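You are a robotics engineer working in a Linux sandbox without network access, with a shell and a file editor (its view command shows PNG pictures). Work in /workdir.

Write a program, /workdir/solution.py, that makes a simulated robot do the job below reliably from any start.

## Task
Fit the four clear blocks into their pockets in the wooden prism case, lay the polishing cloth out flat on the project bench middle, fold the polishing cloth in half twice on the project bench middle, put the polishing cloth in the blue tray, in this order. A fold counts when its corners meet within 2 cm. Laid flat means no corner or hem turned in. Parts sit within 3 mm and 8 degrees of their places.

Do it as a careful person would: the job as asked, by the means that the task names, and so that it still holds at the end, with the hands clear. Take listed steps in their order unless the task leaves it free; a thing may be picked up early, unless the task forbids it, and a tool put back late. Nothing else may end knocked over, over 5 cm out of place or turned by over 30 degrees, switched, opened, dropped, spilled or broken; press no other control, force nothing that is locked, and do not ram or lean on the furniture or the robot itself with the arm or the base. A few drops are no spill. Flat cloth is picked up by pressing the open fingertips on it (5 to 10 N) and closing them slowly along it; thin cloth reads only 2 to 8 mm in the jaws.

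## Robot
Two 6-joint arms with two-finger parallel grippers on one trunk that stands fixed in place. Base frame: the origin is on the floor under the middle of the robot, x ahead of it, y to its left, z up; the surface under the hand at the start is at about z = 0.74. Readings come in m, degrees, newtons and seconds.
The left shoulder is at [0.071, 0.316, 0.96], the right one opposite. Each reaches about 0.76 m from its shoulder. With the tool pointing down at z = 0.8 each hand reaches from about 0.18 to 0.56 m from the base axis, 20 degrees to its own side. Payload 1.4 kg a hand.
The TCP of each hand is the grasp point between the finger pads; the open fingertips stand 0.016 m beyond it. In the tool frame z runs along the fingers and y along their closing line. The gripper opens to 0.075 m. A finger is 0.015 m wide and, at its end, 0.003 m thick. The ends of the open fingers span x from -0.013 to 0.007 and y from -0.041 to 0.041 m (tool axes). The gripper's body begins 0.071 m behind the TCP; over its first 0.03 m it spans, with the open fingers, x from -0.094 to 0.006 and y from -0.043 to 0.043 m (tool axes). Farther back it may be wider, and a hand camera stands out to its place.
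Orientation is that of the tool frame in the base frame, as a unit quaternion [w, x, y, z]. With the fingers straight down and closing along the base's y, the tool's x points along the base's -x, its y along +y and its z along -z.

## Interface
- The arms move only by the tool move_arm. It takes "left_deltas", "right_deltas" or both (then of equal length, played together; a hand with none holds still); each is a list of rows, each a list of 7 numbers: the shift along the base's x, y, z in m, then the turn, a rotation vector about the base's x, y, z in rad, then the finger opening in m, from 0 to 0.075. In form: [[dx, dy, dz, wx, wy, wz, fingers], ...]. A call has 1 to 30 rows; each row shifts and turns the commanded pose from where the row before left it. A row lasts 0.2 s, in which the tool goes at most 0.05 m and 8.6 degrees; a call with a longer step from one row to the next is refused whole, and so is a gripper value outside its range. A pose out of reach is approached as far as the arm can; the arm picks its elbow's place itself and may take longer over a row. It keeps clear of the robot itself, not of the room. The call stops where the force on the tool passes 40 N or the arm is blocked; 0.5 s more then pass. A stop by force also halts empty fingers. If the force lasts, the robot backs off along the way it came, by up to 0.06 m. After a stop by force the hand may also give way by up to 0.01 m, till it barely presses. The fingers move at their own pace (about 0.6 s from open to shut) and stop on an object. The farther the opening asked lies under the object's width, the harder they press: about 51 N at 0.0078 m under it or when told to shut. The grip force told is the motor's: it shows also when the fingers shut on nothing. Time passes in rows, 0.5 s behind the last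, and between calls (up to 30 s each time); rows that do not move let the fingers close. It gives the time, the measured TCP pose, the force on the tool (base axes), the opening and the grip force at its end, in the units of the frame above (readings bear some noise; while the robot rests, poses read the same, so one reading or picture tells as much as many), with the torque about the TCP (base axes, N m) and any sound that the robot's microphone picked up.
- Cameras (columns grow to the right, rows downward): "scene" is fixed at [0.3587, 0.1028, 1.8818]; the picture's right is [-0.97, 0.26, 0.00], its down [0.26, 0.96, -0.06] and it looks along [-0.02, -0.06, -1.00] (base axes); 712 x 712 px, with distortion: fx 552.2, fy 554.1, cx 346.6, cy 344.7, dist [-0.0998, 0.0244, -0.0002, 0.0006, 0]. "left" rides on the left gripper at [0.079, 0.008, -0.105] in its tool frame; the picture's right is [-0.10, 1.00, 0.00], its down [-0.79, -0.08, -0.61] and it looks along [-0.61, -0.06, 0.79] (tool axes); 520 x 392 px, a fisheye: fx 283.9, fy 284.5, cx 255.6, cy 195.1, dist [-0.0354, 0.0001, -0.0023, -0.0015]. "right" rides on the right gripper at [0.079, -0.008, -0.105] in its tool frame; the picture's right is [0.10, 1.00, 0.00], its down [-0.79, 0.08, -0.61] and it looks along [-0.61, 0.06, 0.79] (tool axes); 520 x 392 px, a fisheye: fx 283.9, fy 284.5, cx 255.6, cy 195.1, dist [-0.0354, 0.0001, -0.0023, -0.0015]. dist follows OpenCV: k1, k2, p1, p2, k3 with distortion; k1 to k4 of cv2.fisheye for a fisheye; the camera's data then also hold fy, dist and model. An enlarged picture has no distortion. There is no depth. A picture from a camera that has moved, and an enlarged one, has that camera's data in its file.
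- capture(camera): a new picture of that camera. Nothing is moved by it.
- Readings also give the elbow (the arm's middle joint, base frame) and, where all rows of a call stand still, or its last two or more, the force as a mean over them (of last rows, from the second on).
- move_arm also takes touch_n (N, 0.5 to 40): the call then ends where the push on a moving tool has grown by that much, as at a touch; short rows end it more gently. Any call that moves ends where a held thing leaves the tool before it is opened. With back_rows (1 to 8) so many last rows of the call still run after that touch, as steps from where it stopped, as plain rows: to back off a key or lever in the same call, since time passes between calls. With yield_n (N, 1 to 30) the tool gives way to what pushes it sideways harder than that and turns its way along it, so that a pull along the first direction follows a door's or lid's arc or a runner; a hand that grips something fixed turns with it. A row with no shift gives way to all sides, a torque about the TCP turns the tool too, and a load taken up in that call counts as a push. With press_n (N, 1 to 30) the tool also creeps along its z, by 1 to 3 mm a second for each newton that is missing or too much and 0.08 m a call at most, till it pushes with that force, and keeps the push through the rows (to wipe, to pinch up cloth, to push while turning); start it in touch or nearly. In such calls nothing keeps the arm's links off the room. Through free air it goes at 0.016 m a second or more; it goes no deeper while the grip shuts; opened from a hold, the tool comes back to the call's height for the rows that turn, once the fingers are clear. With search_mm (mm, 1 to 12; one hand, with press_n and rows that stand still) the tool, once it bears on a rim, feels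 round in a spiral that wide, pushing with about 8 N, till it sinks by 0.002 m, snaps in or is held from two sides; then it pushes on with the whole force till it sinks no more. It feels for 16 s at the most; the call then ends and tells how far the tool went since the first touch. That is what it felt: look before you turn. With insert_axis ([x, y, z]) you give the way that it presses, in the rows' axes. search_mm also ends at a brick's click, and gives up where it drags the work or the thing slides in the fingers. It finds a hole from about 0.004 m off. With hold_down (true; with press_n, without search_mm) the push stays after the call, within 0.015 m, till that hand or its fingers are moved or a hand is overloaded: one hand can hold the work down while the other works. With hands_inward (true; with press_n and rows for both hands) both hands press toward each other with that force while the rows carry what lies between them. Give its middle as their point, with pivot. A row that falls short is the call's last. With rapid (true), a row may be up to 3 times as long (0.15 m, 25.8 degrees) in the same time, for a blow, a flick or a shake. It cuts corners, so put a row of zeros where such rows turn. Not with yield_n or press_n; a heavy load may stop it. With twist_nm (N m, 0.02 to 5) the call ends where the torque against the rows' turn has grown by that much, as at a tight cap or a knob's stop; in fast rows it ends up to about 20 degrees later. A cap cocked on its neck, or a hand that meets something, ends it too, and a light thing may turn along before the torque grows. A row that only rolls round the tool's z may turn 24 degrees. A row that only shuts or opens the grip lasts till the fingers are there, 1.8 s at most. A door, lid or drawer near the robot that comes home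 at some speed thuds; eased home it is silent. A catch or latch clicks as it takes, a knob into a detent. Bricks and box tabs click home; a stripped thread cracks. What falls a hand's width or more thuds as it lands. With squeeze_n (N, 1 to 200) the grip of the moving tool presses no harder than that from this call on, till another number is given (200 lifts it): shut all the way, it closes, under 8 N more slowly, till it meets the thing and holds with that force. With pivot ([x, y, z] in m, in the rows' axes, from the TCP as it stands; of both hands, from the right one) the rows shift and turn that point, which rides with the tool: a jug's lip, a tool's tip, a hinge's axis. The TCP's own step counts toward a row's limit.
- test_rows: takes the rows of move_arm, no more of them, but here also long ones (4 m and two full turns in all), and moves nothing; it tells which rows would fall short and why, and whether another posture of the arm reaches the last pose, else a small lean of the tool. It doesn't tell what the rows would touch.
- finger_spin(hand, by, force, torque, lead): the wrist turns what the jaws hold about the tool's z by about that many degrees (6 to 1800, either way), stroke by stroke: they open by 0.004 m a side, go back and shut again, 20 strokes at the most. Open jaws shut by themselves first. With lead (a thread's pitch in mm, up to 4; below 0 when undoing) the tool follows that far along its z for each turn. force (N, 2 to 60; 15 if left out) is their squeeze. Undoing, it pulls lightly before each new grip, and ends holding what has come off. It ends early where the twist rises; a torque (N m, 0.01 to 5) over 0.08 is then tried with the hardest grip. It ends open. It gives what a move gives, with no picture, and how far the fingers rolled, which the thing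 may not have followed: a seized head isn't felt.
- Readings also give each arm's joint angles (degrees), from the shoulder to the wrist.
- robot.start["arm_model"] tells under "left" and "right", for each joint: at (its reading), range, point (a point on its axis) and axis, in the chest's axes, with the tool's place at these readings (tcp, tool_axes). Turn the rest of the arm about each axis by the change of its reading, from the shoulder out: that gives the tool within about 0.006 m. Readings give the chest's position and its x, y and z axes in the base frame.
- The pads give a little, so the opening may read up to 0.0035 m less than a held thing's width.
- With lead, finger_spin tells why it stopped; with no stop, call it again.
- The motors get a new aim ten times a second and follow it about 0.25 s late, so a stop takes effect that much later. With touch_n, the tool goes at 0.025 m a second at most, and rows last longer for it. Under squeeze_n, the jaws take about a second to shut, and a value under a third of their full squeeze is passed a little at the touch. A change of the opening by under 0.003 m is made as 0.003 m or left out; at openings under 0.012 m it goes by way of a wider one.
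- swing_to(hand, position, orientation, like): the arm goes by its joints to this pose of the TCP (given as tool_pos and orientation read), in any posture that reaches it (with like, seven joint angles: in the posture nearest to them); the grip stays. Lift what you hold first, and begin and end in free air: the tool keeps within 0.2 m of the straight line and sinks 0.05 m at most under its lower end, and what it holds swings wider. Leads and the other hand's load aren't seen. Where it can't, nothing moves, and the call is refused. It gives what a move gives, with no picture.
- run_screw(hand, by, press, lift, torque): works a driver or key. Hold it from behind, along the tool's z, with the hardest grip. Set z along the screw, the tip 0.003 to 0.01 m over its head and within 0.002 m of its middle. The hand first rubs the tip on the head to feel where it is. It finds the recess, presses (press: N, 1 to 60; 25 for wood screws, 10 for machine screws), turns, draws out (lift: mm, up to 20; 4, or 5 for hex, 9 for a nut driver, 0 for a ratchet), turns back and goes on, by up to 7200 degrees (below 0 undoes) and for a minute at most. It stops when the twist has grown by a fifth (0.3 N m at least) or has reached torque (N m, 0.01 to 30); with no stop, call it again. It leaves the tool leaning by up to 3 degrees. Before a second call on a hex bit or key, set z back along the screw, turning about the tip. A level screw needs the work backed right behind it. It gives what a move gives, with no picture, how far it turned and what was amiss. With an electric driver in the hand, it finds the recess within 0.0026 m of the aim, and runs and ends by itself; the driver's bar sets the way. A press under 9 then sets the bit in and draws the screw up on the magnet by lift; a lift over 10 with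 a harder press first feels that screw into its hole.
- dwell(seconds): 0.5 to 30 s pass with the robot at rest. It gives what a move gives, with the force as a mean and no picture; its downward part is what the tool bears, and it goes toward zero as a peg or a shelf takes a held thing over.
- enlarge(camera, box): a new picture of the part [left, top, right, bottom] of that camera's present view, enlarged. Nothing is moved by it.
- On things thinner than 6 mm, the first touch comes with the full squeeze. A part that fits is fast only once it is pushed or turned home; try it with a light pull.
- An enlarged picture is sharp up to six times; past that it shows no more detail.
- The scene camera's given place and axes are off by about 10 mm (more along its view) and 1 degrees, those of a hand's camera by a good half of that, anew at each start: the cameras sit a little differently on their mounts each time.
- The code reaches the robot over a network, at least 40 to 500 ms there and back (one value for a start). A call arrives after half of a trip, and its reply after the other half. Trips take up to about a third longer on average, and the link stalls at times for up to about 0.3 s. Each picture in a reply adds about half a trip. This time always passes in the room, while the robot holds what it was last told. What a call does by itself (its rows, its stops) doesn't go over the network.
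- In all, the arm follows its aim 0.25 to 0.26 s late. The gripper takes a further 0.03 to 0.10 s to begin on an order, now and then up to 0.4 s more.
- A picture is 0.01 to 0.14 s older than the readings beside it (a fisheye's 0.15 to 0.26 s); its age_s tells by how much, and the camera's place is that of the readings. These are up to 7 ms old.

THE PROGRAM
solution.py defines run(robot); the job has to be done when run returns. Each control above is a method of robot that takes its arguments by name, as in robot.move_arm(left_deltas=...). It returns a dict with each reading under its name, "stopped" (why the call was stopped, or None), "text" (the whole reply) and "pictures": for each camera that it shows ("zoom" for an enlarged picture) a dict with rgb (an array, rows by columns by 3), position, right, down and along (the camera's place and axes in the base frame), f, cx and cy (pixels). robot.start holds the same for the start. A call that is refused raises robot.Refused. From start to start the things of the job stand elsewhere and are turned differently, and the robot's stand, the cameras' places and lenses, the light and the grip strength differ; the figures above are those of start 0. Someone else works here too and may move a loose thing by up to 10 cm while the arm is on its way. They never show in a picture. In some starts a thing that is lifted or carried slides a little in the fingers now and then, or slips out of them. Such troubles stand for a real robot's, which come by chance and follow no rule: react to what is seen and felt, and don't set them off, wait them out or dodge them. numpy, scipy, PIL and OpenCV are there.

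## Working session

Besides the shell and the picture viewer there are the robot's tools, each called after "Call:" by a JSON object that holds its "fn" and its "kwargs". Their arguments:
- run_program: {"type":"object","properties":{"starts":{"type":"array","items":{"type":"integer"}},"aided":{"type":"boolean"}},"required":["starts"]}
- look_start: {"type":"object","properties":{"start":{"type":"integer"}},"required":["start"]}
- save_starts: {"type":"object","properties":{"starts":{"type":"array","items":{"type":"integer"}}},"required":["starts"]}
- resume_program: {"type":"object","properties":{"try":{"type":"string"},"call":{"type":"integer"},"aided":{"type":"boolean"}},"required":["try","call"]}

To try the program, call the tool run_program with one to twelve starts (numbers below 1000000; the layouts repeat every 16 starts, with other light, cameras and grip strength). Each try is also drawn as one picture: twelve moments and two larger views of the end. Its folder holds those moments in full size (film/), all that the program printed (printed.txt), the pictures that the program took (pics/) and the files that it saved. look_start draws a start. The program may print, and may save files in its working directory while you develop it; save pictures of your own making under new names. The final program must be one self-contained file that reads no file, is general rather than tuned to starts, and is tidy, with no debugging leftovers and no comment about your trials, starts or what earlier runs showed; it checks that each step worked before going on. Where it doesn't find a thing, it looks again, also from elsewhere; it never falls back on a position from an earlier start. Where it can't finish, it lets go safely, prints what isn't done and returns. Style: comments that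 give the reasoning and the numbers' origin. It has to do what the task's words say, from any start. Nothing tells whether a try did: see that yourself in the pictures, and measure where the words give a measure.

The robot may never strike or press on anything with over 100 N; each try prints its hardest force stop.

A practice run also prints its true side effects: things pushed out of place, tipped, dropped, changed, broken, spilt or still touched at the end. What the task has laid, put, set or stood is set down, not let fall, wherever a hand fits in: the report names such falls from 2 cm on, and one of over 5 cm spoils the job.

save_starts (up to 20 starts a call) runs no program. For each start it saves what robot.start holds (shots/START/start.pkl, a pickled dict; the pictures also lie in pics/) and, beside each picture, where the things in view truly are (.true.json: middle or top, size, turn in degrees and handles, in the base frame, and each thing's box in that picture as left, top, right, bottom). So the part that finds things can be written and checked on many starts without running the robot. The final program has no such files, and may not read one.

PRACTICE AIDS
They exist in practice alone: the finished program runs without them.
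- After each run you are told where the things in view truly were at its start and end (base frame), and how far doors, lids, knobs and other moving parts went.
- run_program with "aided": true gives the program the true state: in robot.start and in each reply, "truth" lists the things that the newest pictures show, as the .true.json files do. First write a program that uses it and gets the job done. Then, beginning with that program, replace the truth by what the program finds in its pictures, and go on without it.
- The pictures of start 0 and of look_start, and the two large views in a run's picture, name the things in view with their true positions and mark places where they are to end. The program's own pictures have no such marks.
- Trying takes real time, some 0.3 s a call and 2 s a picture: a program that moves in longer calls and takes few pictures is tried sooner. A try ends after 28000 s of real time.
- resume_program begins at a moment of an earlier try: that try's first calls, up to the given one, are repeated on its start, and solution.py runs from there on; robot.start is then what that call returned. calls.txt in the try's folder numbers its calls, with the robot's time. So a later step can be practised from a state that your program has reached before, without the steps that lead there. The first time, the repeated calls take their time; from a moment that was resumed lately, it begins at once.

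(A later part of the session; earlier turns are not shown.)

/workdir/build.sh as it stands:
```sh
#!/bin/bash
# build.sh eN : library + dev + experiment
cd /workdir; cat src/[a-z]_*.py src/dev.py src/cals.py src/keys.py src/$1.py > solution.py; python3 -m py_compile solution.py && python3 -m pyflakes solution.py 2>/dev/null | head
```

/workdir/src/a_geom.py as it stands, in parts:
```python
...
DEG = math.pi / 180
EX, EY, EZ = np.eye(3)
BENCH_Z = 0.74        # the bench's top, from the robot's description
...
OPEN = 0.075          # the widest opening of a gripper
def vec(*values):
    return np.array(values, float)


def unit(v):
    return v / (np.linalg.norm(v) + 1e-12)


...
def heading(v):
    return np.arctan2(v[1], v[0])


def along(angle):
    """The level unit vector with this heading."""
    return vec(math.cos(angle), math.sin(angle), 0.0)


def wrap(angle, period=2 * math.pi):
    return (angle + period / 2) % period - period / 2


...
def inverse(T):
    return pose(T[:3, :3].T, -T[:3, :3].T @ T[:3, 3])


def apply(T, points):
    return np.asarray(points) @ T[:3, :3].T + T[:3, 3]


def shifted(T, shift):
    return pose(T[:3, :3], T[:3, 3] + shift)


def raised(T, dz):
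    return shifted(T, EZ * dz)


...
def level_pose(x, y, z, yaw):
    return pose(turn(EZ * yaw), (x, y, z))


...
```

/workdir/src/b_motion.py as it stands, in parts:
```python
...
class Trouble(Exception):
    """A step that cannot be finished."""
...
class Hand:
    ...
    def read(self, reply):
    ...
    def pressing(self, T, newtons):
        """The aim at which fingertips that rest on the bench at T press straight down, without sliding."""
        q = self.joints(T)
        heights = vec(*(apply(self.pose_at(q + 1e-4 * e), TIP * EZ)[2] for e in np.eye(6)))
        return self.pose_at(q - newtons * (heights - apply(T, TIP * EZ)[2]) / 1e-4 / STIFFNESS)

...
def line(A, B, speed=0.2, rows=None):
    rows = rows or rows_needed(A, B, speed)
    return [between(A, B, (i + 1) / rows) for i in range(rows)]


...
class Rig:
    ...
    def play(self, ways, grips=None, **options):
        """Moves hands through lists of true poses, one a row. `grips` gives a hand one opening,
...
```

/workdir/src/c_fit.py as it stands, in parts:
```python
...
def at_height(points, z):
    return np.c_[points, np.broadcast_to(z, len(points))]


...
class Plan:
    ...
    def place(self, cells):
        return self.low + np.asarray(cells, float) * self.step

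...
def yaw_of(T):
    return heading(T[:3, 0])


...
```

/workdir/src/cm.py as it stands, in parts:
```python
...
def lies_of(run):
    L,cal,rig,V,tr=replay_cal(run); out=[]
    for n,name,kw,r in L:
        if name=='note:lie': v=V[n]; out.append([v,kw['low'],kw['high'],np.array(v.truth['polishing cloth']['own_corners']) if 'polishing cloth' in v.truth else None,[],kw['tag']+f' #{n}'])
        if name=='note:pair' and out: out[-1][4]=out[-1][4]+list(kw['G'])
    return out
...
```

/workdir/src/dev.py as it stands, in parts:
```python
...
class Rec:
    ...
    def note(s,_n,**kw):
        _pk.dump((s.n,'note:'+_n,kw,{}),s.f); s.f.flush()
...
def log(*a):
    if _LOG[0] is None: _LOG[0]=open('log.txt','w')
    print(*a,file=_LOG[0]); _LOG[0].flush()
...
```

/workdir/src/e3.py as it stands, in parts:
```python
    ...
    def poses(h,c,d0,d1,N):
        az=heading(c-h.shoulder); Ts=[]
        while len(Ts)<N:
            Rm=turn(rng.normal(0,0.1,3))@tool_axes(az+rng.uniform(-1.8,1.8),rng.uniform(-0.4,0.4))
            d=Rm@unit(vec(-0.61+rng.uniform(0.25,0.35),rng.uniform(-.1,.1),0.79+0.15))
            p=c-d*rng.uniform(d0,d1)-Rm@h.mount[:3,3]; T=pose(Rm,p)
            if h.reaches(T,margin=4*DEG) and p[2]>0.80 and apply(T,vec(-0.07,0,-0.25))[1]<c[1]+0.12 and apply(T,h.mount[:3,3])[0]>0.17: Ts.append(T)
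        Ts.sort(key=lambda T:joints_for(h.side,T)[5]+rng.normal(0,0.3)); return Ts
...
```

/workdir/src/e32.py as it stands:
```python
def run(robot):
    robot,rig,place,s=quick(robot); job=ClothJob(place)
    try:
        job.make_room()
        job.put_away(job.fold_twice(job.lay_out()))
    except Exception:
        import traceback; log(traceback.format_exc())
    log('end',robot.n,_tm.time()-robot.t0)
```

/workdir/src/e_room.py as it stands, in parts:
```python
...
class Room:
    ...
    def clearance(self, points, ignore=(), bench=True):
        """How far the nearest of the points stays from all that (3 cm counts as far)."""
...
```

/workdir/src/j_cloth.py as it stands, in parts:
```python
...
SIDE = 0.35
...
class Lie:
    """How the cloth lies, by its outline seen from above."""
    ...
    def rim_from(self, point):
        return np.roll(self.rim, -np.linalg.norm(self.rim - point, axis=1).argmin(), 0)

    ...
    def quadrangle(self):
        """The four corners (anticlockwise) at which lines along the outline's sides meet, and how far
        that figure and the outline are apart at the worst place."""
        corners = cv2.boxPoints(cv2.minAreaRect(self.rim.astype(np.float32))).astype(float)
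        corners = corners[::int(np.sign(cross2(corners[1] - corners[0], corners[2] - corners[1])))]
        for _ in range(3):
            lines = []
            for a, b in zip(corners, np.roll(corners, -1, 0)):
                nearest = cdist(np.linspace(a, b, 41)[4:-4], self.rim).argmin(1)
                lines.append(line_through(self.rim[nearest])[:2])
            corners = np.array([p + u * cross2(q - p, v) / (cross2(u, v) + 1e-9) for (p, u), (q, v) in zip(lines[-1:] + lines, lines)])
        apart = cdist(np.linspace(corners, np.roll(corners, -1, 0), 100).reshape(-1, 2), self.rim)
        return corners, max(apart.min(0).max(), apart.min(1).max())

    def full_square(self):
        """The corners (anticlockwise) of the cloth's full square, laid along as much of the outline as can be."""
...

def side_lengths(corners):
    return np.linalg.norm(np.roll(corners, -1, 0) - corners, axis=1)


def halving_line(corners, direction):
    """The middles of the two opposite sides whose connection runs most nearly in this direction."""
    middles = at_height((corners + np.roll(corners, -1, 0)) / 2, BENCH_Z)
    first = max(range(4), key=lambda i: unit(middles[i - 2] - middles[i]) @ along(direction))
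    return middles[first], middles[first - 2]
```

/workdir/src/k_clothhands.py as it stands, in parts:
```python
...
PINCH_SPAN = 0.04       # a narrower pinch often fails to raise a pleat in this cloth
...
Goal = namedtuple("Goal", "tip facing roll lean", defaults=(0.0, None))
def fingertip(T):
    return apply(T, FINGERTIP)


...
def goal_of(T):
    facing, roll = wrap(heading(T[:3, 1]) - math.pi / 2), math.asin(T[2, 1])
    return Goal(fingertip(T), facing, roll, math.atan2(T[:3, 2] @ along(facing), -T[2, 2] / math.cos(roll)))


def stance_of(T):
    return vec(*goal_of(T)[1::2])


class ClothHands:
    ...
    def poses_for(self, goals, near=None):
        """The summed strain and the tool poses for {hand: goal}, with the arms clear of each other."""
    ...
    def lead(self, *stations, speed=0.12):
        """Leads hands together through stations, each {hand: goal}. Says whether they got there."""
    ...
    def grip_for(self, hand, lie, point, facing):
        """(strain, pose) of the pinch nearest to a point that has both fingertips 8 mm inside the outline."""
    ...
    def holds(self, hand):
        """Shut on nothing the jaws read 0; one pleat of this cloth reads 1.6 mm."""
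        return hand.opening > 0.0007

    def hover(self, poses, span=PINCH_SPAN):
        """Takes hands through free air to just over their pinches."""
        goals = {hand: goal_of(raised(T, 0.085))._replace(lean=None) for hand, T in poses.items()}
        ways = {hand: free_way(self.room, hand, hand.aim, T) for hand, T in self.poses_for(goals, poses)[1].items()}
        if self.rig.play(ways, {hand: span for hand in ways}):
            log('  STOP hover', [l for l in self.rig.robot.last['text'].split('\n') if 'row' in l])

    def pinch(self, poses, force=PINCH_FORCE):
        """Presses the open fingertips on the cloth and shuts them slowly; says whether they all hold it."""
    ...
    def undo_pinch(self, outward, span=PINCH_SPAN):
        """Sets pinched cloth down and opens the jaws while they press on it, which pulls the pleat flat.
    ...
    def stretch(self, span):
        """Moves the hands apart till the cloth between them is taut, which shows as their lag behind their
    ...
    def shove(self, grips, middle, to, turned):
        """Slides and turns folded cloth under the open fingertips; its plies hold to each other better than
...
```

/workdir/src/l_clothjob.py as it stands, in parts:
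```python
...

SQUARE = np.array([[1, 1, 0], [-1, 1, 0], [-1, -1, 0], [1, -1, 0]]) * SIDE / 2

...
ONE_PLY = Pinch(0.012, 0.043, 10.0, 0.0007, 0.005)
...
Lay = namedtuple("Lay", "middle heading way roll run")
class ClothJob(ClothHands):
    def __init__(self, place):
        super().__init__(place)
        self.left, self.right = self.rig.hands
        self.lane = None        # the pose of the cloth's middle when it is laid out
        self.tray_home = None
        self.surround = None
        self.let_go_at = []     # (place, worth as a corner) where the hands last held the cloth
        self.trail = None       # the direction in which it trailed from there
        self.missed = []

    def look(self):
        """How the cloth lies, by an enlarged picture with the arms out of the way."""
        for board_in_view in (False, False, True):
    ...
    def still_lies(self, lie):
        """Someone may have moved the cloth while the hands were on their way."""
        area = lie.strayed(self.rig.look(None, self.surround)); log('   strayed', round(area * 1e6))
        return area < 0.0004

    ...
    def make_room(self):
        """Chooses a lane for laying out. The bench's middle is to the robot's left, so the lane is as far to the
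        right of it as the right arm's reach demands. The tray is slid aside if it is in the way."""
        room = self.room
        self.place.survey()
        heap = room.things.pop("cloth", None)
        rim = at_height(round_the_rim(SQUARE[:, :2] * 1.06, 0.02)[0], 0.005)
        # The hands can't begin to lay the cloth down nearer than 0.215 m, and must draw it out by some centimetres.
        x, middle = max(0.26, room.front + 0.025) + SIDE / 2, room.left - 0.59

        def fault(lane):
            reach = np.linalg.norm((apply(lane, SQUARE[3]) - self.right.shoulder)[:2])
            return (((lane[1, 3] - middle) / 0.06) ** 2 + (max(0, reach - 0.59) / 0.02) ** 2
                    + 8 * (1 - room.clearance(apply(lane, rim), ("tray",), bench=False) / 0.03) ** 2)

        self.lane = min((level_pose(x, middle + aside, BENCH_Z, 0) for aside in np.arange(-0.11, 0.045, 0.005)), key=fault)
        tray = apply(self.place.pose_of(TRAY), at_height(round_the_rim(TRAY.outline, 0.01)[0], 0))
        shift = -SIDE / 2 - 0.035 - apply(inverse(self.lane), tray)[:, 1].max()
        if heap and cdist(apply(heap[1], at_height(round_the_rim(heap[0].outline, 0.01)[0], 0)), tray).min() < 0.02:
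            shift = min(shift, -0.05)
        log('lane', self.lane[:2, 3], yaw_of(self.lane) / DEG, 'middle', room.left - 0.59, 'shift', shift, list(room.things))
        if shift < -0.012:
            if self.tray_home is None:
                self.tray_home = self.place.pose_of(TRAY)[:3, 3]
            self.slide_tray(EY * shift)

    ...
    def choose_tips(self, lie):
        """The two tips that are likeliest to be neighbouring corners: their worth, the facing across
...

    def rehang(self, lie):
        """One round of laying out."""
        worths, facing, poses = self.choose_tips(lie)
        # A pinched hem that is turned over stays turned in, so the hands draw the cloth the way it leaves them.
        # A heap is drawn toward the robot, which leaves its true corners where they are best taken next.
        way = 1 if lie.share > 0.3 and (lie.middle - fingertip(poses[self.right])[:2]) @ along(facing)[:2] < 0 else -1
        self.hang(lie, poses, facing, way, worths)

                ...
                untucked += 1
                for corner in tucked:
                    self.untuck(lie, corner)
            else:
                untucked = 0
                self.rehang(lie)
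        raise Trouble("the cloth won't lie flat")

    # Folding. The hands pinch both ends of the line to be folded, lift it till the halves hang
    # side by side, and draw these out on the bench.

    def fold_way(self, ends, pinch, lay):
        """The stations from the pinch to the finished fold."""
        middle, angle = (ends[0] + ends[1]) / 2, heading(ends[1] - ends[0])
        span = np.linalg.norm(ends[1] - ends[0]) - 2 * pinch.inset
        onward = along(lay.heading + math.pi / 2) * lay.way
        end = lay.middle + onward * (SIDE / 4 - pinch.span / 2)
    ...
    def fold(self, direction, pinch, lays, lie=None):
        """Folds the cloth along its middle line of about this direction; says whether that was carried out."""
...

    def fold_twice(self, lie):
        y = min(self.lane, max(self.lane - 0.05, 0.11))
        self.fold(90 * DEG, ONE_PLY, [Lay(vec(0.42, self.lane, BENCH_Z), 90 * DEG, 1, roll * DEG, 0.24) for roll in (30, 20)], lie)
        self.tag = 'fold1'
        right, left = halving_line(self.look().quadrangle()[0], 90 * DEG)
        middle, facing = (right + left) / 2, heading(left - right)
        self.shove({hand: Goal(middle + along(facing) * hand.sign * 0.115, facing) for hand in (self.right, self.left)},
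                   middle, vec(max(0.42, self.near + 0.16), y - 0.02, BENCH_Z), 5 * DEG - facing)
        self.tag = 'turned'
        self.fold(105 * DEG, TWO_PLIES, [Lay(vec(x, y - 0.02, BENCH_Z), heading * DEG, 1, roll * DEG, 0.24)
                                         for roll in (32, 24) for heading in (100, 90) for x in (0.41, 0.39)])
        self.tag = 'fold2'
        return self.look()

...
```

View /workdir/v/a.png

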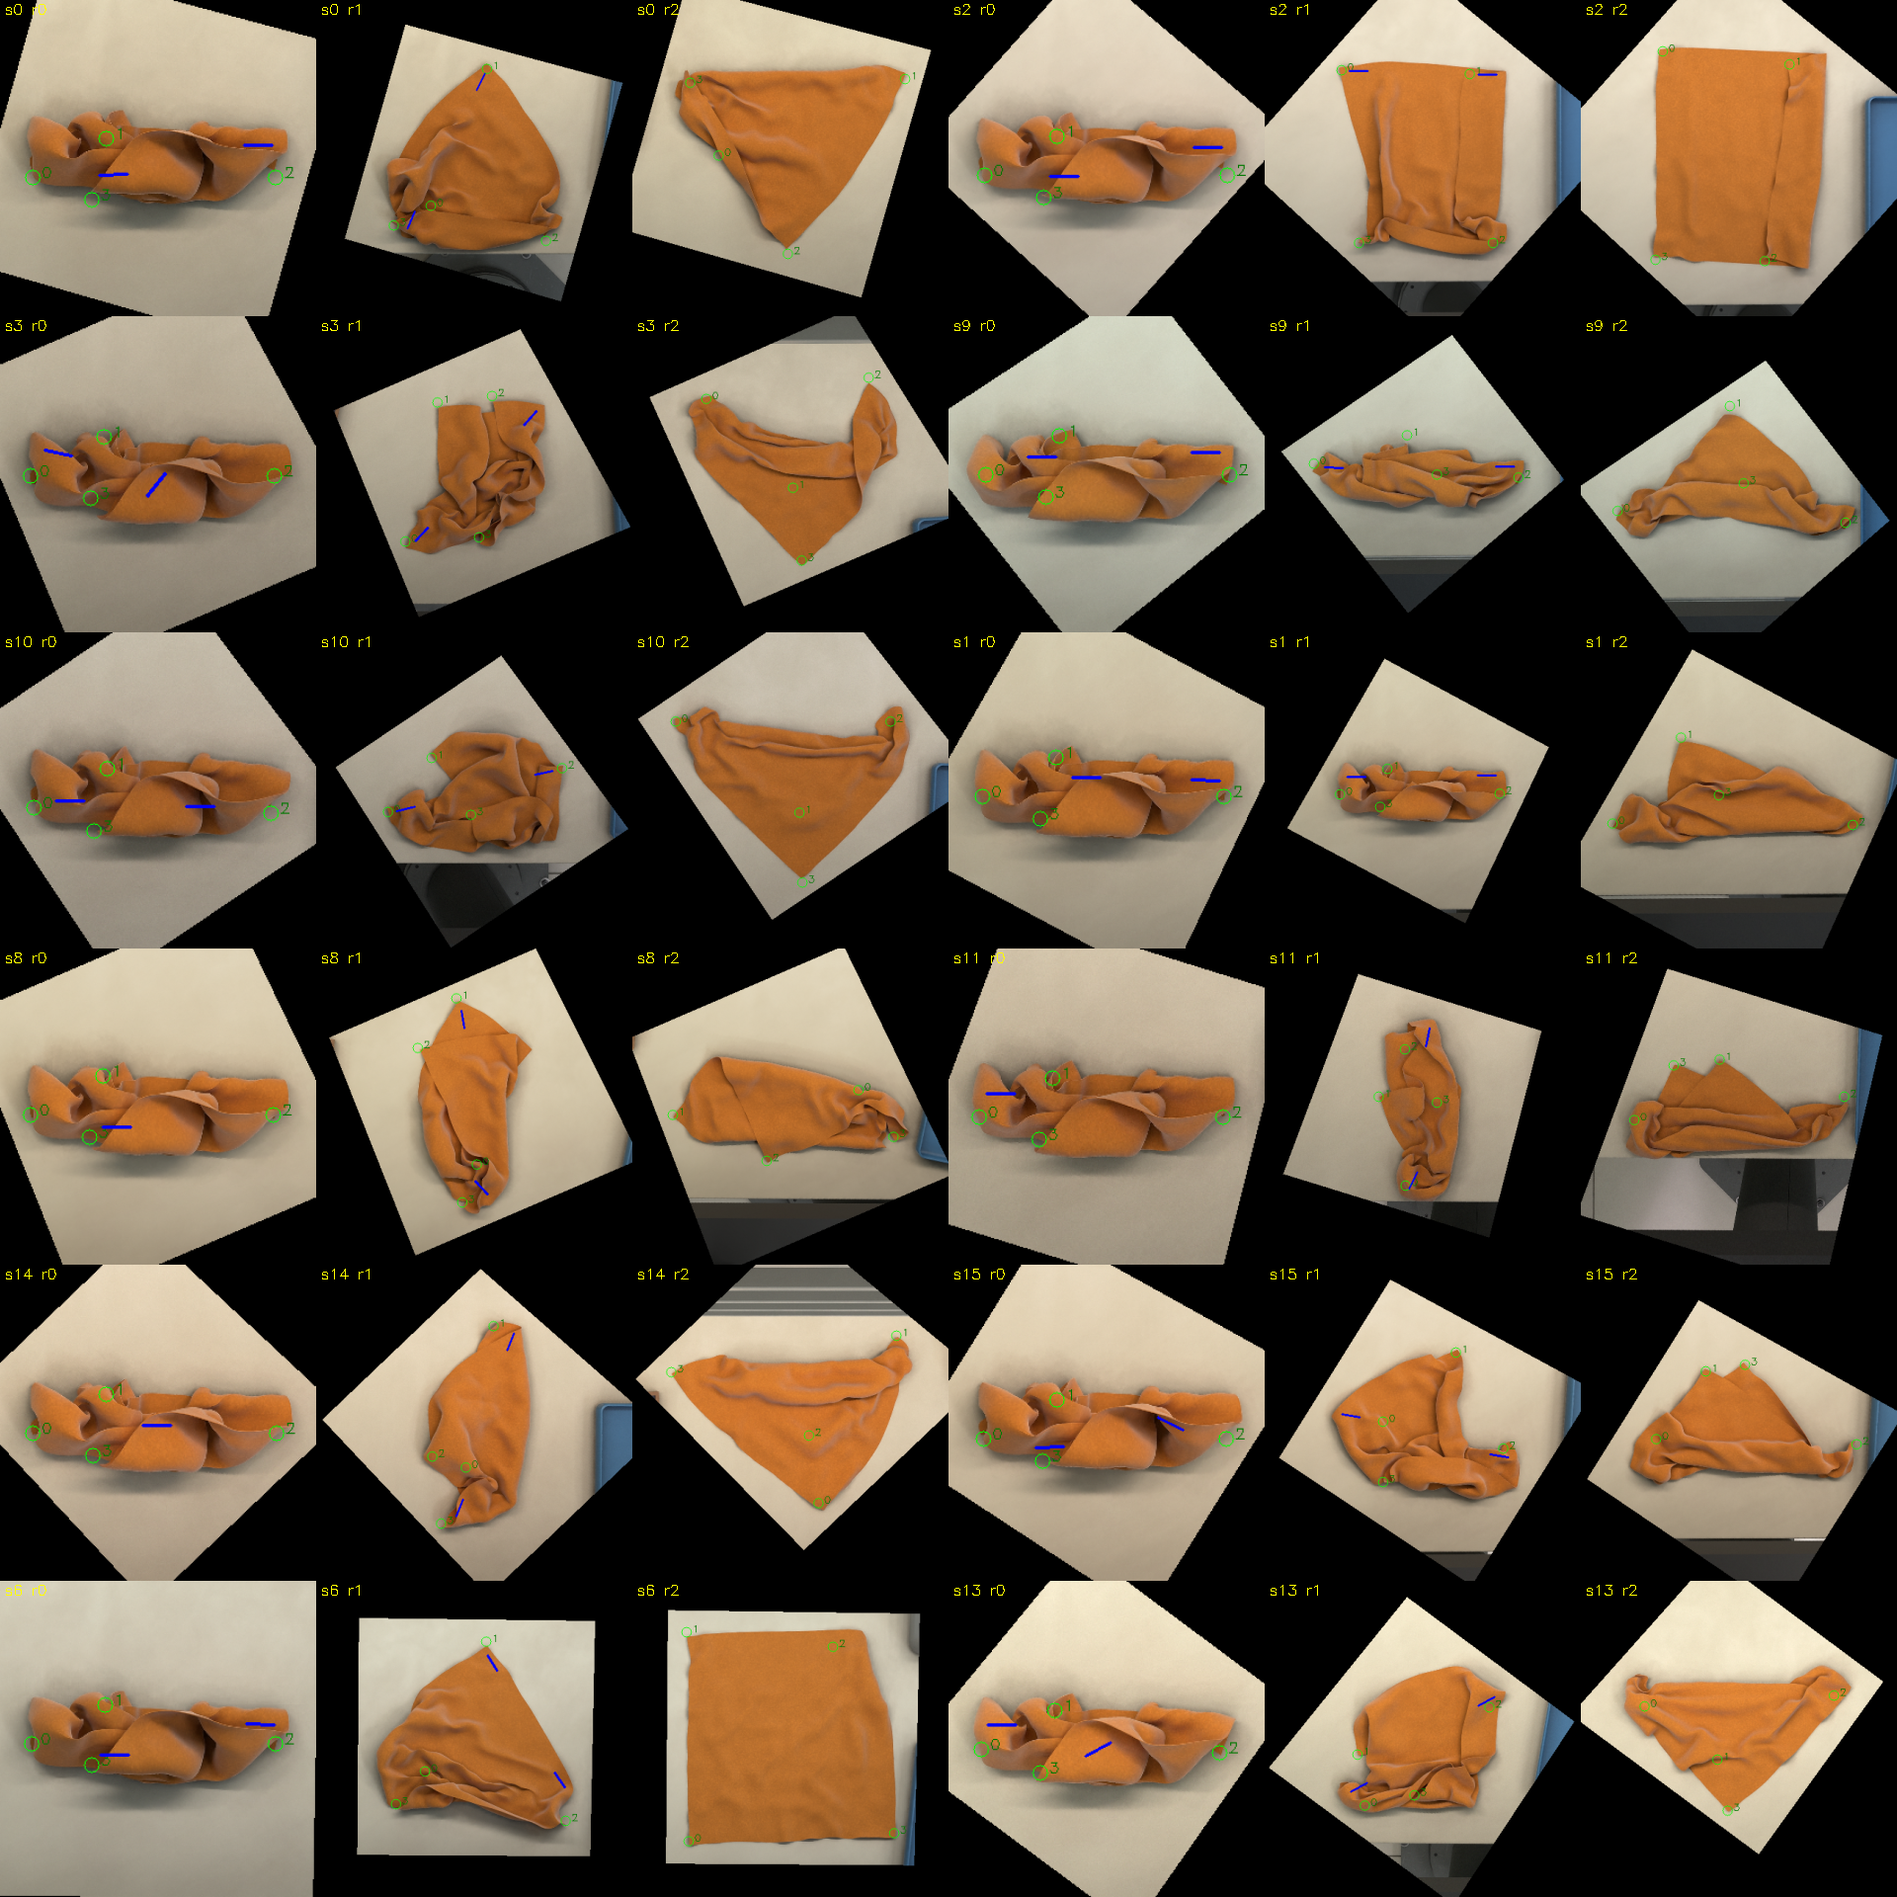

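```bash
cd /workdir
python3 - <<'E'
p='/workdir/src/l_clothjob.py'; s=open(p).read()
old=s[s.index('    def rehang'):s.index('    # Folding. The hands')]
new='''    def choose_hem(self, lie, corners):
        """Of a cloth that is nearly open, the near or the far hem, whichever has the better corners.
        Gives their worth, the facing across the hem, and the poses for pinching them."""
        self.facing_play, options = 15 * DEG, []
        for a, b in itertools.permutations(corners, 2):
            facing = wrap(heading(b - a) - math.pi / 2)
            if np.linalg.norm(b - a) < 1.1 * SIDE and abs(facing) < 50 * DEG:
                grips = {hand: self.grip_for(hand, lie, place, facing) for hand, place in zip((self.right, self.left), (a, b))}
                # With both fingertips on the cloth, a pinch is 31 mm from a corner that is sound.
                flaws = vec(*(np.linalg.norm(fingertip(T)[:2] - place) - 0.031 for (_, T), place in zip(grips.values(), (a, b))))
                cost = flaws.max() + flaws.sum() + 0.002 * sum(strain for strain, _ in grips.values()) + 0.012 * self.hems.count((a + b)[0] / 2 < lie.middle[0])
                options.append((cost, {hand: float(flaw < 0.012) for hand, flaw in zip(grips, flaws)}, facing, {hand: T for hand, (_, T) in grips.items()}))
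                log('  hem', ((a + b) / 2).round(2), (flaws * 1e3).round(), round(cost, 3))
        return min(options, key=lambda option: option[0])[1:]

    def hang(self, lie, worths, facing, poses):
        """Lifts the cloth by two pinches, stretches it, and draws it out along the lane."""
        self.rig.robot.note('pair', G=list(poses.values()))
        hands, tips = list(poses), {hand: fingertip(T) for hand, T in poses.items()}
        self.hover(poses)
        if not self.still_lies(lie):
            return
        if not self.pinch(poses):
            self.missed += [tips[hand][:2] for hand in hands if not self.holds(hand)]
            self.undo_pinch({hand: np.zeros(3) for hand in hands}); log(' missed')
            return
        # A pinched hem that is turned over stays turned in, so the hands draw the cloth the way it leaves them.
        # A heap is drawn toward the robot, which leaves its true corners where they are best taken next.
        way = 1 if lie.share > 0.3 and (lie.middle - tips[self.right][:2]) @ along(facing)[:2] < 0 else -1
        last = self.lane[0] + SIDE / 2 - 0.005 if way > 0 else max(0.255, self.room.front + 0.04)
        first = last - way * 0.385
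        twist = {hand: wrap(stance_of(T)[0] - facing) for hand, T in poses.items()}

        def station(x, z, span):
            return {hand: Goal(vec(x, self.lane[1] + hand.sign * span / 2, BENCH_Z + z), twist[hand]) for hand in hands}

        span = np.linalg.norm(tips[self.left] - tips[self.right]) - PINCH_SPAN
        inward = along(facing + math.pi / 2) * PINCH_SPAN / 2
        self.lead({hand: Goal(tips[hand] + 0.09 * EZ - 0.04 * way * along(facing) - hand.sign * inward, facing + twist[hand]) for hand in hands},
                  station(first + 0.11 * way, 0.37, span), speed=0.16)
        span = self.stretch(span)
        # The cloth hangs 0.29 to 0.33 m long, and up to 7 cm less under a pinch that is not at a corner.
        # Its lower hem must meet the bench at a shallow slant, or it is tucked under.
        low = station(first + 0.16 * way, 0.265, span) if min(worths.values()) > 0.5 else station(first + 0.21 * way, 0.215, span)
        end = station(last, 0.006, min(span, SIDE - 0.03))
        if not self.lead(station(first, 0.345, span), station(first, 0.315, span), low, station(last - 0.02 * way, 0.02, min(span, SIDE - 0.03)), end):
            self.lead(end)
        log(' laid', way, round(span, 3), [hand.opening for hand in hands], list(worths.values()))
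        self.let_go_at = [(fingertip(hand.at)[:2], worths[hand]) for hand in hands]
        self.trail, self.missed = vec(-way, 0), []
        self.hems = self.hems + [way < 0] if lie.share > NEARLY_OPEN else []
        self.undo_pinch({hand: EY * hand.sign * (span < SIDE - 0.04) for hand in hands})

    def iron(self, lie, corner):
        """Smooths out a corner that is curled: the jaws open on the cloth, so that one finger pins it
        while the other wipes outward. Says whether a hand could reach."""
        foot = lie.rim_from(corner)[0]
        short = np.linalg.norm(corner - foot)
        outward = unit(at_height([corner - foot + 0.012 * unit(corner - lie.middle)], 0)[0])
        tip = at_height([foot], BENCH_Z)[0] - outward * np.clip(short + 0.008, 0.03, 0.04)
        self.facing_play = 8 * DEG
        strain, hand, facing = min(((sum(self.poses_for({hand: Goal(tip + outward * out, facing)})[0] for out in (0, 0.035 + short)), hand, facing)
                                    for hand in self.rig.hands for facing in heading(outward) + vec(90, -90) * DEG), key=lambda option: option[0])
        log(' iron', hand.side, round(strain, 1), corner.round(2), round(short * 1e3))
        if strain > 12:
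            return False
        T = self.poses_for({hand: Goal(tip, facing)})[1][hand]
        self.rig.robot.note('pair', G=[T])
        self.hover({hand: T}, 0.014)
        self.lead({hand: goal_of(raised(T, 0.035))}, {hand: goal_of(raised(T, 0.016))})
        jaws = np.linspace(0.014, OPEN, 8)
        steps = [shifted(T, T[:3, 1] * np.sign(T[:3, 1] @ outward) * (opening - 0.014) / 2) for opening in jaws]
        steps += line(steps[-1], shifted(steps[-1], outward * short), 0.06)
        pressed = [hand.pressing(step, 7) for step in steps]
        way = line(hand.aim, T, rows=2) + line(T, pressed[0], rows=3) + pressed[1:] + pressed[-1:] + line(steps[-1], raised(steps[-1], 0.04), rows=4)
        self.rig.play({hand: way}, {hand: np.r_[[0.014] * 4, jaws, [OPEN] * (len(way) - 12)]})
        return True

    def lay_out(self):
        """Gives the cloth's lie once it is flat."""
        ironed = 0
        for attempt in range(ROUNDS):
            self.tag = f'r{attempt}'
            lie = self.look()
            if lie.share < NEARLY_OPEN:
                self.hang(lie, *self.choose_tips(lie))
                continue
            corners = lie.full_square()
            gaps = cdist(corners, lie.rim).min(1)
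            log('  gaps', corners.round(2).tolist(), (gaps * 1e3).round(), round(lie.shortfall(corners) * 1e3))
            if lie.shortfall(corners) < 0.011 + 0.0003 * attempt:
                return lie
            if ironed < 2 and 0.009 < gaps.max() < 0.03 and self.iron(lie, corners[gaps.argmax()]):
                ironed += 1
            else:
                ironed = 0
                self.hang(lie, *self.choose_hem(lie, corners))
        raise Trouble("the cloth won't lie flat")

    def centre(self, lie):
        """Draws the flat cloth by its left hem onto the bench's middle, as far as there is room."""
        corners = at_height(lie.full_square(), BENCH_Z)
        middle, rim = corners.mean(0), at_height(lie.rim[::15], BENCH_Z + 0.005)
        want = vec(self.room.front + 0.24, self.room.left - 0.59, BENCH_Z) - middle
        pull = np.sign(want) * np.maximum(0, np.abs(want) - 0.025)
        pull[0] = max(pull[0], 0.41 - middle[0]) * (pull[0] < 0)
        while pull[1] > 0.01 and self.room.clearance(rim + pull, ("tray",), bench=False) < 0.012:
            pull[1] -= 0.005
        log(' centre', want, pull)
        if pull[1] > 0.015:
            right, left = halving_line(corners[:, :2], 90 * DEG)
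            facing = heading(left - right)
            self.shove({self.left: Goal(left - along(facing) * 0.018 + along(facing + math.pi / 2) * np.clip(-pull[0] / pull[1], 0, 0.6) * SIDE / 2,
                                        facing - math.pi * (facing > 0))}, middle, middle + pull, 0)
            self.tag = 'centred'
            return self.look()
        return lie

'''
s=s.replace(old,new)
s=s.replace("        self.missed = []\n\n","        self.missed = []\n        self.hems = []          # for each hem by which it was hung while nearly open, whether that was the near one\n\n",1)
s=s.replace("SQUARE = np.array(","NEARLY_OPEN = 0.72\nROUNDS = 12\nSQUARE = np.array(",1)
s=s.replace('''            reach = np.linalg.norm((apply(lane, SQUARE[3]) - self.right.shoulder)[:2])
            return (((lane[1, 3] - middle) / 0.06) ** 2''','''            reach = np.linalg.norm((lane + SQUARE[3] - self.right.shoulder)[:2])
            return (((lane[1] - middle) / 0.06) ** 2''').replace("room.clearance(apply(lane, rim), (","room.clearance(lane + rim, (")
s=s.replace("self.lane = min((level_pose(x, middle + aside, BENCH_Z, 0) for","self.lane = min((vec(x, middle + aside, BENCH_Z) for")
s=s.replace("shift = -SIDE / 2 - 0.035 - apply(inverse(self.lane), tray)[:, 1].max()","shift = self.lane[1] - SIDE / 2 - 0.035 - tray[:, 1].max()")
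s=s.replace("log('lane', self.lane[:2, 3], yaw_of(self.lane) / DEG,","log('lane', self.lane[:2],")
s=s.replace("# the pose of the cloth's middle when it is laid out","# where the cloth's middle is to be while it is being laid out")
old=s[s.index('    def fold_twice'):s.index("        self.tag = 'fold1'")]
s=s.replace(old,'''    def fold_twice(self, lie):
        y = min(lie.middle[1], max(lie.middle[1] - 0.05, 0.11))
        self.fold(90 * DEG, ONE_PLY, [Lay(vec(0.42, lie.middle[1], BENCH_Z), 90 * DEG, 1, roll * DEG, 0.24) for roll in (30, 20)], lie)
''').replace("max(0.42, self.near + 0.16)","max(0.42, self.room.front + 0.19)")
open(p,'w').write(s)
p='/workdir/src/j_cloth.py'; s=open(p).read()
s=s.replace('''

def side_lengths''','''
    def shortfall(self, corners):
        """How far a figure with these corners and the outline are apart at the worst place."""
        apart = cdist(np.linspace(corners, np.roll(corners, -1, 0), 100).reshape(-1, 2), self.rim)
        return max(apart.min(0).max(), apart.min(1).max())


def side_lengths''')
s=s.replace('''        apart = cdist(np.linspace(corners, np.roll(corners, -1, 0), 100).reshape(-1, 2), self.rim)
        return corners, max(apart.min(0).max(), apart.min(1).max())
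''','''        return corners, self.shortfall(corners)
''')
open(p,'w').write(s)
E
cat > src/z18.py <<'E'
from cm import *
for run in ('040_start0','042_start0','043_start5','043_start0','044_start5','044_start0'):
    try: Ls=lies_of('/workdir/runs/'+run)
    except Exception as e: print(run,e); continue
    for o in Ls:
        try: lie=Lie(o[0],o[1]-.015,o[2]+.015,0.1)
        except Exception: continue
        if lie.share>.85:
            Q=lie.full_square(); print(run,o[5],round(lie.share,2),o[0].truth['polishing cloth']['lies_open'],(cdist(Q,lie.rim).min(1)*1e3).round(),round(lie.shortfall(Q)*1e3),(side_lengths(lie.quadrangle()[0])*1e3).round(),((o[3][:,2]-.74)*1e3).round())
E
cd src; python3 z18.py
```

```text
040_start0 before #4 0.9 0.87 [38. 50. 10. 28.] 50 [338. 329. 322. 345.] [1. 1. 1. 5.]
040_start0 after #25 0.96 0.94 [ 9. 44. 15.  1.] 44 [352. 352. 340. 336.] [1. 4. 3. 4.]
040_start0 after #44 0.95 0.93 [ 7. 31. 23.  1.] 31 [345. 339. 353. 327.] [-25.   5.   4.   3.]
040_start0 after #66 1.0 0.97 [6. 6. 3. 3.] 8 [356. 351. 343. 351.] [8. 5. 4. 3.]
042_start0 x #10 1.0 0.97 [6. 6. 3. 3.] 8 [356. 351. 343. 351.] [8. 5. 4. 3.]
042_start0 r0 #26 1.02 0.99 [2. 4. 4. 0.] 5 [353. 353. 354. 349.] [8. 5. 4. 2.]
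043_start5 r2 #54 0.99 0.96 [10.  0.  3.  3.] 10 [348. 349. 347. 343.] [1. 1. 1. 1.]
043_start0 r2 #50 0.96 0.94 [ 6.  5. 25. 11.] 25 [338. 343. 351. 338.] [15.  3.  5.  9.]
043_start0 r3 #68 0.95 0.92 [ 6.  3. 31.  7.] 31 [338. 336. 341. 351.] [16.  3.  7. 11.]
043_start0 r4 #84 0.94 0.92 [ 4.  3. 63.  9.] 63 [316. 344. 363. 346.] [15.  2.  6. 11.]
043_start0 r5 #101 0.93 0.9 [ 4.  4. 65. 12.] 65 [316. 336. 353. 352.] [14.  2.  8. 11.]
043_start0 r6 #116 0.95 0.92 [ 4.  4. 58.  7.] 58 [324. 341. 362. 346.] [15.  3.  6. 11.]
043_start0 r7 #134 0.94 0.91 [ 8.  4. 58.  6.] 58 [327. 336. 350. 351.] [14.  2.  7. 12.]
043_start0 r8 #149 0.95 0.92 [ 4.  4. 57.  8.] 57 [323. 342. 361. 346.] [15.  3.  8. 11.]
043_start0 r9 #165 0.94 0.91 [14.  3. 52.  2.] 52 [332. 336. 342. 352.] [13.  3. 16. 12.]
044_start5 [Errno 2] No such file or directory: '/workdir/runs/044_start5/log.pkl'
044_start0 r2 #59 0.91 0.89 [ 9. 10. 36. 38.] 39 [327. 307. 354. 356.] [10.  4.  1.  6.]
044_start0 m0 #65 0.9 0.87 [12.  8. 44. 42.] 44 [322. 302. 352. 357.] [10.  4.  1.  5.]
044_start0 m1 #84 0.95 0.92 [13.  9.  9. 38.] 38 [343. 314. 350. 360.] [ 9. 19.  1.  4.]
044_start0 m2 #86 0.95 0.92 [13.  9.  9. 38.] 38 [344. 314. 350. 360.] [ 9. 19.  1.  4.]
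044_start0 m3 #100 0.9 0.88 [33. 10.  5. 40.] 40 [352. 322. 326. 331.] [10.  5.  1.  5.]
044_start0 m4 #115 0.94 0.91 [20.  9.  5. 37.] 37 [354. 326. 334. 348.] [ 9. 10.  1.  5.]
```

```bash
cd /workdir; sed -i 's/job.put_away(job.fold_twice(job.lay_out()))/job.put_away(job.fold_twice(job.centre(job.lay_out())))/' src/e32.py; sed -i 's/^ROUNDS = 12/ROUNDS = 8/' src/l_clothjob.py; ./build.sh e32
```

```text
(no output)
```

Call:
{"fn": "run_program", "kwargs": {"starts": [0,2,9,12,1,7], "aided": true}}

```text
start 0: the program ran to its end; ended at 468 s after 154 calls; force stops 0; side effects: none; picture: runs/046_start0/film.png
truly, at the start (base frame, m): wooden prism case middle [0.608, 0.378, 0.75], turned 172.0 degrees; triangular prism middle [0.346, 0.395, 0.765], turned -70.0 degrees; half-round block middle [0.266, 0.523, 0.754], turned -86.0 degrees; oblong block middle [0.436, 0.367, 0.765], turned -126.0 degrees; round block middle [0.458, 0.475, 0.759], turned -96.0 degrees; polishing cloth middle [0.446, 0.063, 0.764], its own corners [[0.435, 0.18, 0.741], [0.477, 0.101, 0.741], [0.435, -0.082, 0.741], [0.411, 0.116, 0.776]], 17% lying open; cloth tray top [0.451, -0.242, 0.744], turned -96.0 degrees; prism board middle [0.369, 0.438, 0.746], turned -90.0 degrees; blue tray middle [0.451, -0.242, 0.752], turned -96.0 degrees
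truly, at the end (base frame, m): wooden prism case middle [0.608, 0.378, 0.75], turned 172.0 degrees; triangular prism middle [0.346, 0.395, 0.765], turned -70.0 degrees; half-round block middle [0.266, 0.523, 0.754], turned -86.0 degrees; oblong block middle [0.436, 0.367, 0.765], turned -126.0 degrees; round block middle [0.458, 0.475, 0.759], turned -96.0 degrees; polishing cloth middle [0.457, -0.234, 0.747], its own corners [[0.544, -0.161, 0.745], [0.544, -0.161, 0.748], [0.563, -0.164, 0.749], [0.561, -0.188, 0.747]], 27% lying open; project bench middle top [0.49, 0.108, 0.74], turned -90.0 degrees; cloth tray top [0.453, -0.241, 0.744], turned -97.0 degrees; prism board middle [0.369, 0.438, 0.746], turned -90.0 degrees

start 2: the program ran to its end; ended at 437 s after 131 calls; force stops 0; side effects: none; picture: runs/046_start2/film.png
truly, at the start (base frame, m): wooden prism case middle [0.528, 0.671, 0.75], turned -106.0 degrees; triangular prism middle [0.285, 0.493, 0.765], turned -63.0 degrees; half-round block middle [0.293, 0.572, 0.765], turned 27.0 degrees; oblong block middle [0.346, 0.498, 0.765], turned -91.0 degrees; round block middle [0.369, 0.593, 0.765], turned 111.0 degrees; polishing cloth middle [0.396, 0.213, 0.764], its own corners [[0.385, 0.33, 0.741], [0.427, 0.251, 0.741], [0.385, 0.068, 0.741], [0.361, 0.266, 0.776]], 17% lying open; project bench middle top [0.44, 0.258, 0.74], turned -90.0 degrees; cloth tray top [0.411, -0.144, 0.744], turned -91.0 degrees; prism board middle [0.303, 0.538, 0.746], turned -83.0 degrees; blue tray middle [0.411, -0.144, 0.752], turned -91.0 degrees
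truly, at the end (base frame, m): wooden prism case middle [0.528, 0.671, 0.75], turned -106.0 degrees; triangular prism middle [0.285, 0.493, 0.765], turned -63.0 degrees; half-round block middle [0.293, 0.572, 0.765], turned 27.0 degrees; oblong block middle [0.346, 0.498, 0.765], turned -91.0 degrees; round block middle [0.369, 0.593, 0.765], turned 111.0 degrees; polishing cloth middle [0.392, 0.127, 0.744], its own corners [[0.241, 0.321, 0.741], [0.583, 0.269, 0.742], [0.468, -0.008, 0.757], [0.219, -0.026, 0.744]], 85% lying open; cloth tray top [0.415, -0.183, 0.744], turned -91.0 degrees; blue tray middle [0.415, -0.183, 0.752], turned -91.0 degrees; rag tub middle [0.798, -0.197, 0.775], turned -95.0 degrees; prism board middle [0.303, 0.538, 0.746], turned -83.0 degrees

start 9: the program ran to its end; ended at 386 s after 122 calls; force stops 0; side effects: cloth tray was pushed out of place; picture: runs/046_start9/film.png
truly, at the start (base frame, m): wooden prism case middle [0.45, 0.683, 0.75], turned -87.0 degrees; triangular prism middle [0.246, 0.545, 0.765], turned -70.0 degrees; half-round block middle [0.211, 0.679, 0.765], turned -20.0 degrees; oblong block middle [0.307, 0.543, 0.765], turned -98.0 degrees; round block middle [0.287, 0.654, 0.765], turned 90.0 degrees; polishing cloth middle [0.346, 0.213, 0.764], its own corners [[0.335, 0.33, 0.741], [0.377, 0.251, 0.741], [0.335, 0.068, 0.741], [0.311, 0.266, 0.776]], 17% lying open; project bench middle top [0.39, 0.258, 0.74], turned -90.0 degrees; cloth tray top [0.309, -0.127, 0.744], turned -91.0 degrees; prism board middle [0.269, 0.588, 0.746], turned -90.0 degrees; blue tray middle [0.309, -0.127, 0.752], turned -91.0 degrees
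truly, at the end (base frame, m): wooden prism case middle [0.45, 0.683, 0.75], turned -87.0 degrees; triangular prism middle [0.246, 0.545, 0.765], turned -70.0 degrees; half-round block middle [0.211, 0.679, 0.765], turned -20.0 degrees; oblong block middle [0.307, 0.543, 0.765], turned -98.0 degrees; round block middle [0.287, 0.654, 0.765], turned 90.0 degrees; polishing cloth middle [0.444, 0.124, 0.741], its own corners [[0.274, 0.307, 0.741], [0.624, 0.293, 0.745], [0.615, -0.054, 0.741], [0.264, -0.045, 0.748]], 98% lying open; project bench middle top [0.39, 0.258, 0.74], turned -90.0 degrees; cloth tray top [0.304, -0.191, 0.744], turned -88.0 degrees; blue tray middle [0.304, -0.191, 0.752], turned -88.0 degrees; prism board middle [0.269, 0.588, 0.746], turned -90.0 degrees

start 12: the program ran to its end; ended at 489 s after 173 calls; force stops 0; side effects: none; picture: runs/046_start12/film.png
truly, at the start (base frame, m): wooden prism case middle [0.515, 0.494, 0.75], turned 67.0 degrees; triangular prism middle [0.356, 0.711, 0.753], turned 7.0 degrees; half-round block middle [0.271, 0.621, 0.765], turned 178.0 degrees; oblong block middle [0.231, 0.68, 0.761], turned 2.0 degrees; round block middle [0.354, 0.633, 0.765], turned -90.0 degrees; polishing cloth middle [0.395, 0.214, 0.766], its own corners [[0.385, 0.33, 0.741], [0.428, 0.251, 0.741], [0.391, 0.075, 0.745], [0.36, 0.265, 0.772]], 16% lying open; project bench middle top [0.44, 0.258, 0.74], turned -90.0 degrees; cloth tray top [0.371, -0.008, 0.744], turned -89.0 degrees; blue tray middle [0.371, -0.008, 0.752], turned -89.0 degrees; prism board middle [0.319, 0.588, 0.746], turned -90.0 degrees
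truly, at the end (base frame, m): wooden prism case middle [0.515, 0.494, 0.75], turned 67.0 degrees; triangular prism middle [0.356, 0.711, 0.753], turned 7.0 degrees; half-round block middle [0.271, 0.621, 0.765], turned 178.0 degrees; oblong block middle [0.231, 0.68, 0.761], turned 2.0 degrees; round block middle [0.354, 0.633, 0.765], turned -90.0 degrees; polishing cloth middle [0.37, 0.001, 0.747], its own corners [[0.431, 0.115, 0.745], [0.454, 0.074, 0.751], [0.459, 0.074, 0.745], [0.445, 0.08, 0.756]], 28% lying open; project bench middle top [0.44, 0.258, 0.74], turned -90.0 degrees; cloth tray top [0.37, -0.007, 0.744], turned -89.0 degrees; prism board middle [0.319, 0.588, 0.746], turned -90.0 degrees

start 1: the program ran to its end; ended at 563 s after 182 calls; force stops 0; side effects: none; picture: runs/046_start1/film.png
truly, at the start (base frame, m): wooden prism case middle [0.455, 0.56, 0.75], turned -88.0 degrees; triangular prism middle [0.246, 0.497, 0.765], turned -73.0 degrees; half-round block middle [0.185, 0.591, 0.759], turned 32.0 degrees; oblong block middle [0.307, 0.492, 0.765], turned -101.0 degrees; round block middle [0.308, 0.582, 0.765], turned -93.0 degrees; polishing cloth middle [0.346, 0.164, 0.765], its own corners [[0.335, 0.28, 0.741], [0.378, 0.201, 0.741], [0.335, 0.019, 0.741], [0.312, 0.217, 0.777]], 17% lying open; project bench middle top [0.39, 0.208, 0.74], turned -90.0 degrees; cloth tray top [0.323, -0.115, 0.744], turned -101.0 degrees; blue tray middle [0.323, -0.115, 0.752], turned -101.0 degrees; prism board middle [0.271, 0.538, 0.746], turned -93.0 degrees
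truly, at the end (base frame, m): wooden prism case middle [0.455, 0.56, 0.75], turned -88.0 degrees; triangular prism middle [0.246, 0.497, 0.765], turned -73.0 degrees; half-round block middle [0.185, 0.591, 0.759], turned 32.0 degrees; oblong block middle [0.307, 0.492, 0.765], turned -101.0 degrees; round block middle [0.308, 0.582, 0.765], turned -93.0 degrees; polishing cloth middle [0.329, -0.124, 0.747], its own corners [[0.422, -0.06, 0.758], [0.441, -0.092, 0.745], [0.43, -0.058, 0.745], [0.421, -0.059, 0.746]], 27% lying open; project bench middle top [0.39, 0.208, 0.74], turned -90.0 degrees; cloth tray top [0.321, -0.121, 0.744], turned -101.0 degrees; prism board middle [0.271, 0.538, 0.746], turned -93.0 degrees

start 7: the program ran to its end; ended at 353 s after 114 calls; force stops 1, the hardest at 40 N; side effects: cloth tray was pushed out of place; picture: runs/046_start7/film.png
truly, at the start (base frame, m): wooden prism case middle [0.571, 0.495, 0.75], turned 68.0 degrees; triangular prism middle [0.361, 0.336, 0.762], turned 66.0 degrees; half-round block middle [0.35, 0.434, 0.765], turned -88.0 degrees; oblong block middle [0.438, 0.352, 0.765], turned 93.0 degrees; round block middle [0.424, 0.466, 0.765], turned 161.0 degrees; polishing cloth middle [0.445, 0.066, 0.766], its own corners [[0.434, 0.179, 0.744], [0.477, 0.101, 0.741], [0.42, -0.048, 0.766], [0.412, 0.118, 0.773]], 15% lying open; project bench middle top [0.49, 0.108, 0.74], turned -90.0 degrees; cloth tray top [0.425, -0.175, 0.744], turned -83.0 degrees; prism board middle [0.369, 0.438, 0.746], turned -90.0 degrees; blue tray middle [0.425, -0.175, 0.752], turned -83.0 degrees
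truly, at the end (base frame, m): wooden prism case middle [0.571, 0.495, 0.75], turned 68.0 degrees; triangular prism middle [0.361, 0.336, 0.762], turned 66.0 degrees; half-round block middle [0.35, 0.434, 0.765], turned -88.0 degrees; oblong block middle [0.438, 0.352, 0.765], turned 93.0 degrees; round block middle [0.424, 0.466, 0.765], turned 161.0 degrees; polishing cloth middle [0.512, 0.078, 0.743], its own corners [[0.67, 0.137, 0.741], [0.663, -0.082, 0.756], [0.342, -0.092, 0.743], [0.351, 0.247, 0.747]], 83% lying open; project bench middle top [0.49, 0.108, 0.74], turned -90.0 degrees; cloth tray top [0.428, -0.246, 0.744], turned -84.0 degrees; blue tray middle [0.428, -0.246, 0.752], turned -84.0 degrees; rag tub middle [0.791, -0.3, 0.775], turned -65.0 degrees; blue t-shirt middle [0.789, 0.586, 0.775], its own corners (two of the hem, then the upper outer ends) [[0.708, 0.59, 0.742], [0.784, 0.608, 0.741], [0.805, 0.487, 0.741], [0.728, 0.659, 0.743]], the middle of its top edge [0.881, 0.533, 0.742], 17% lying open; prism board middle [0.369, 0.438, 0.746], turned -90.0 degrees
```

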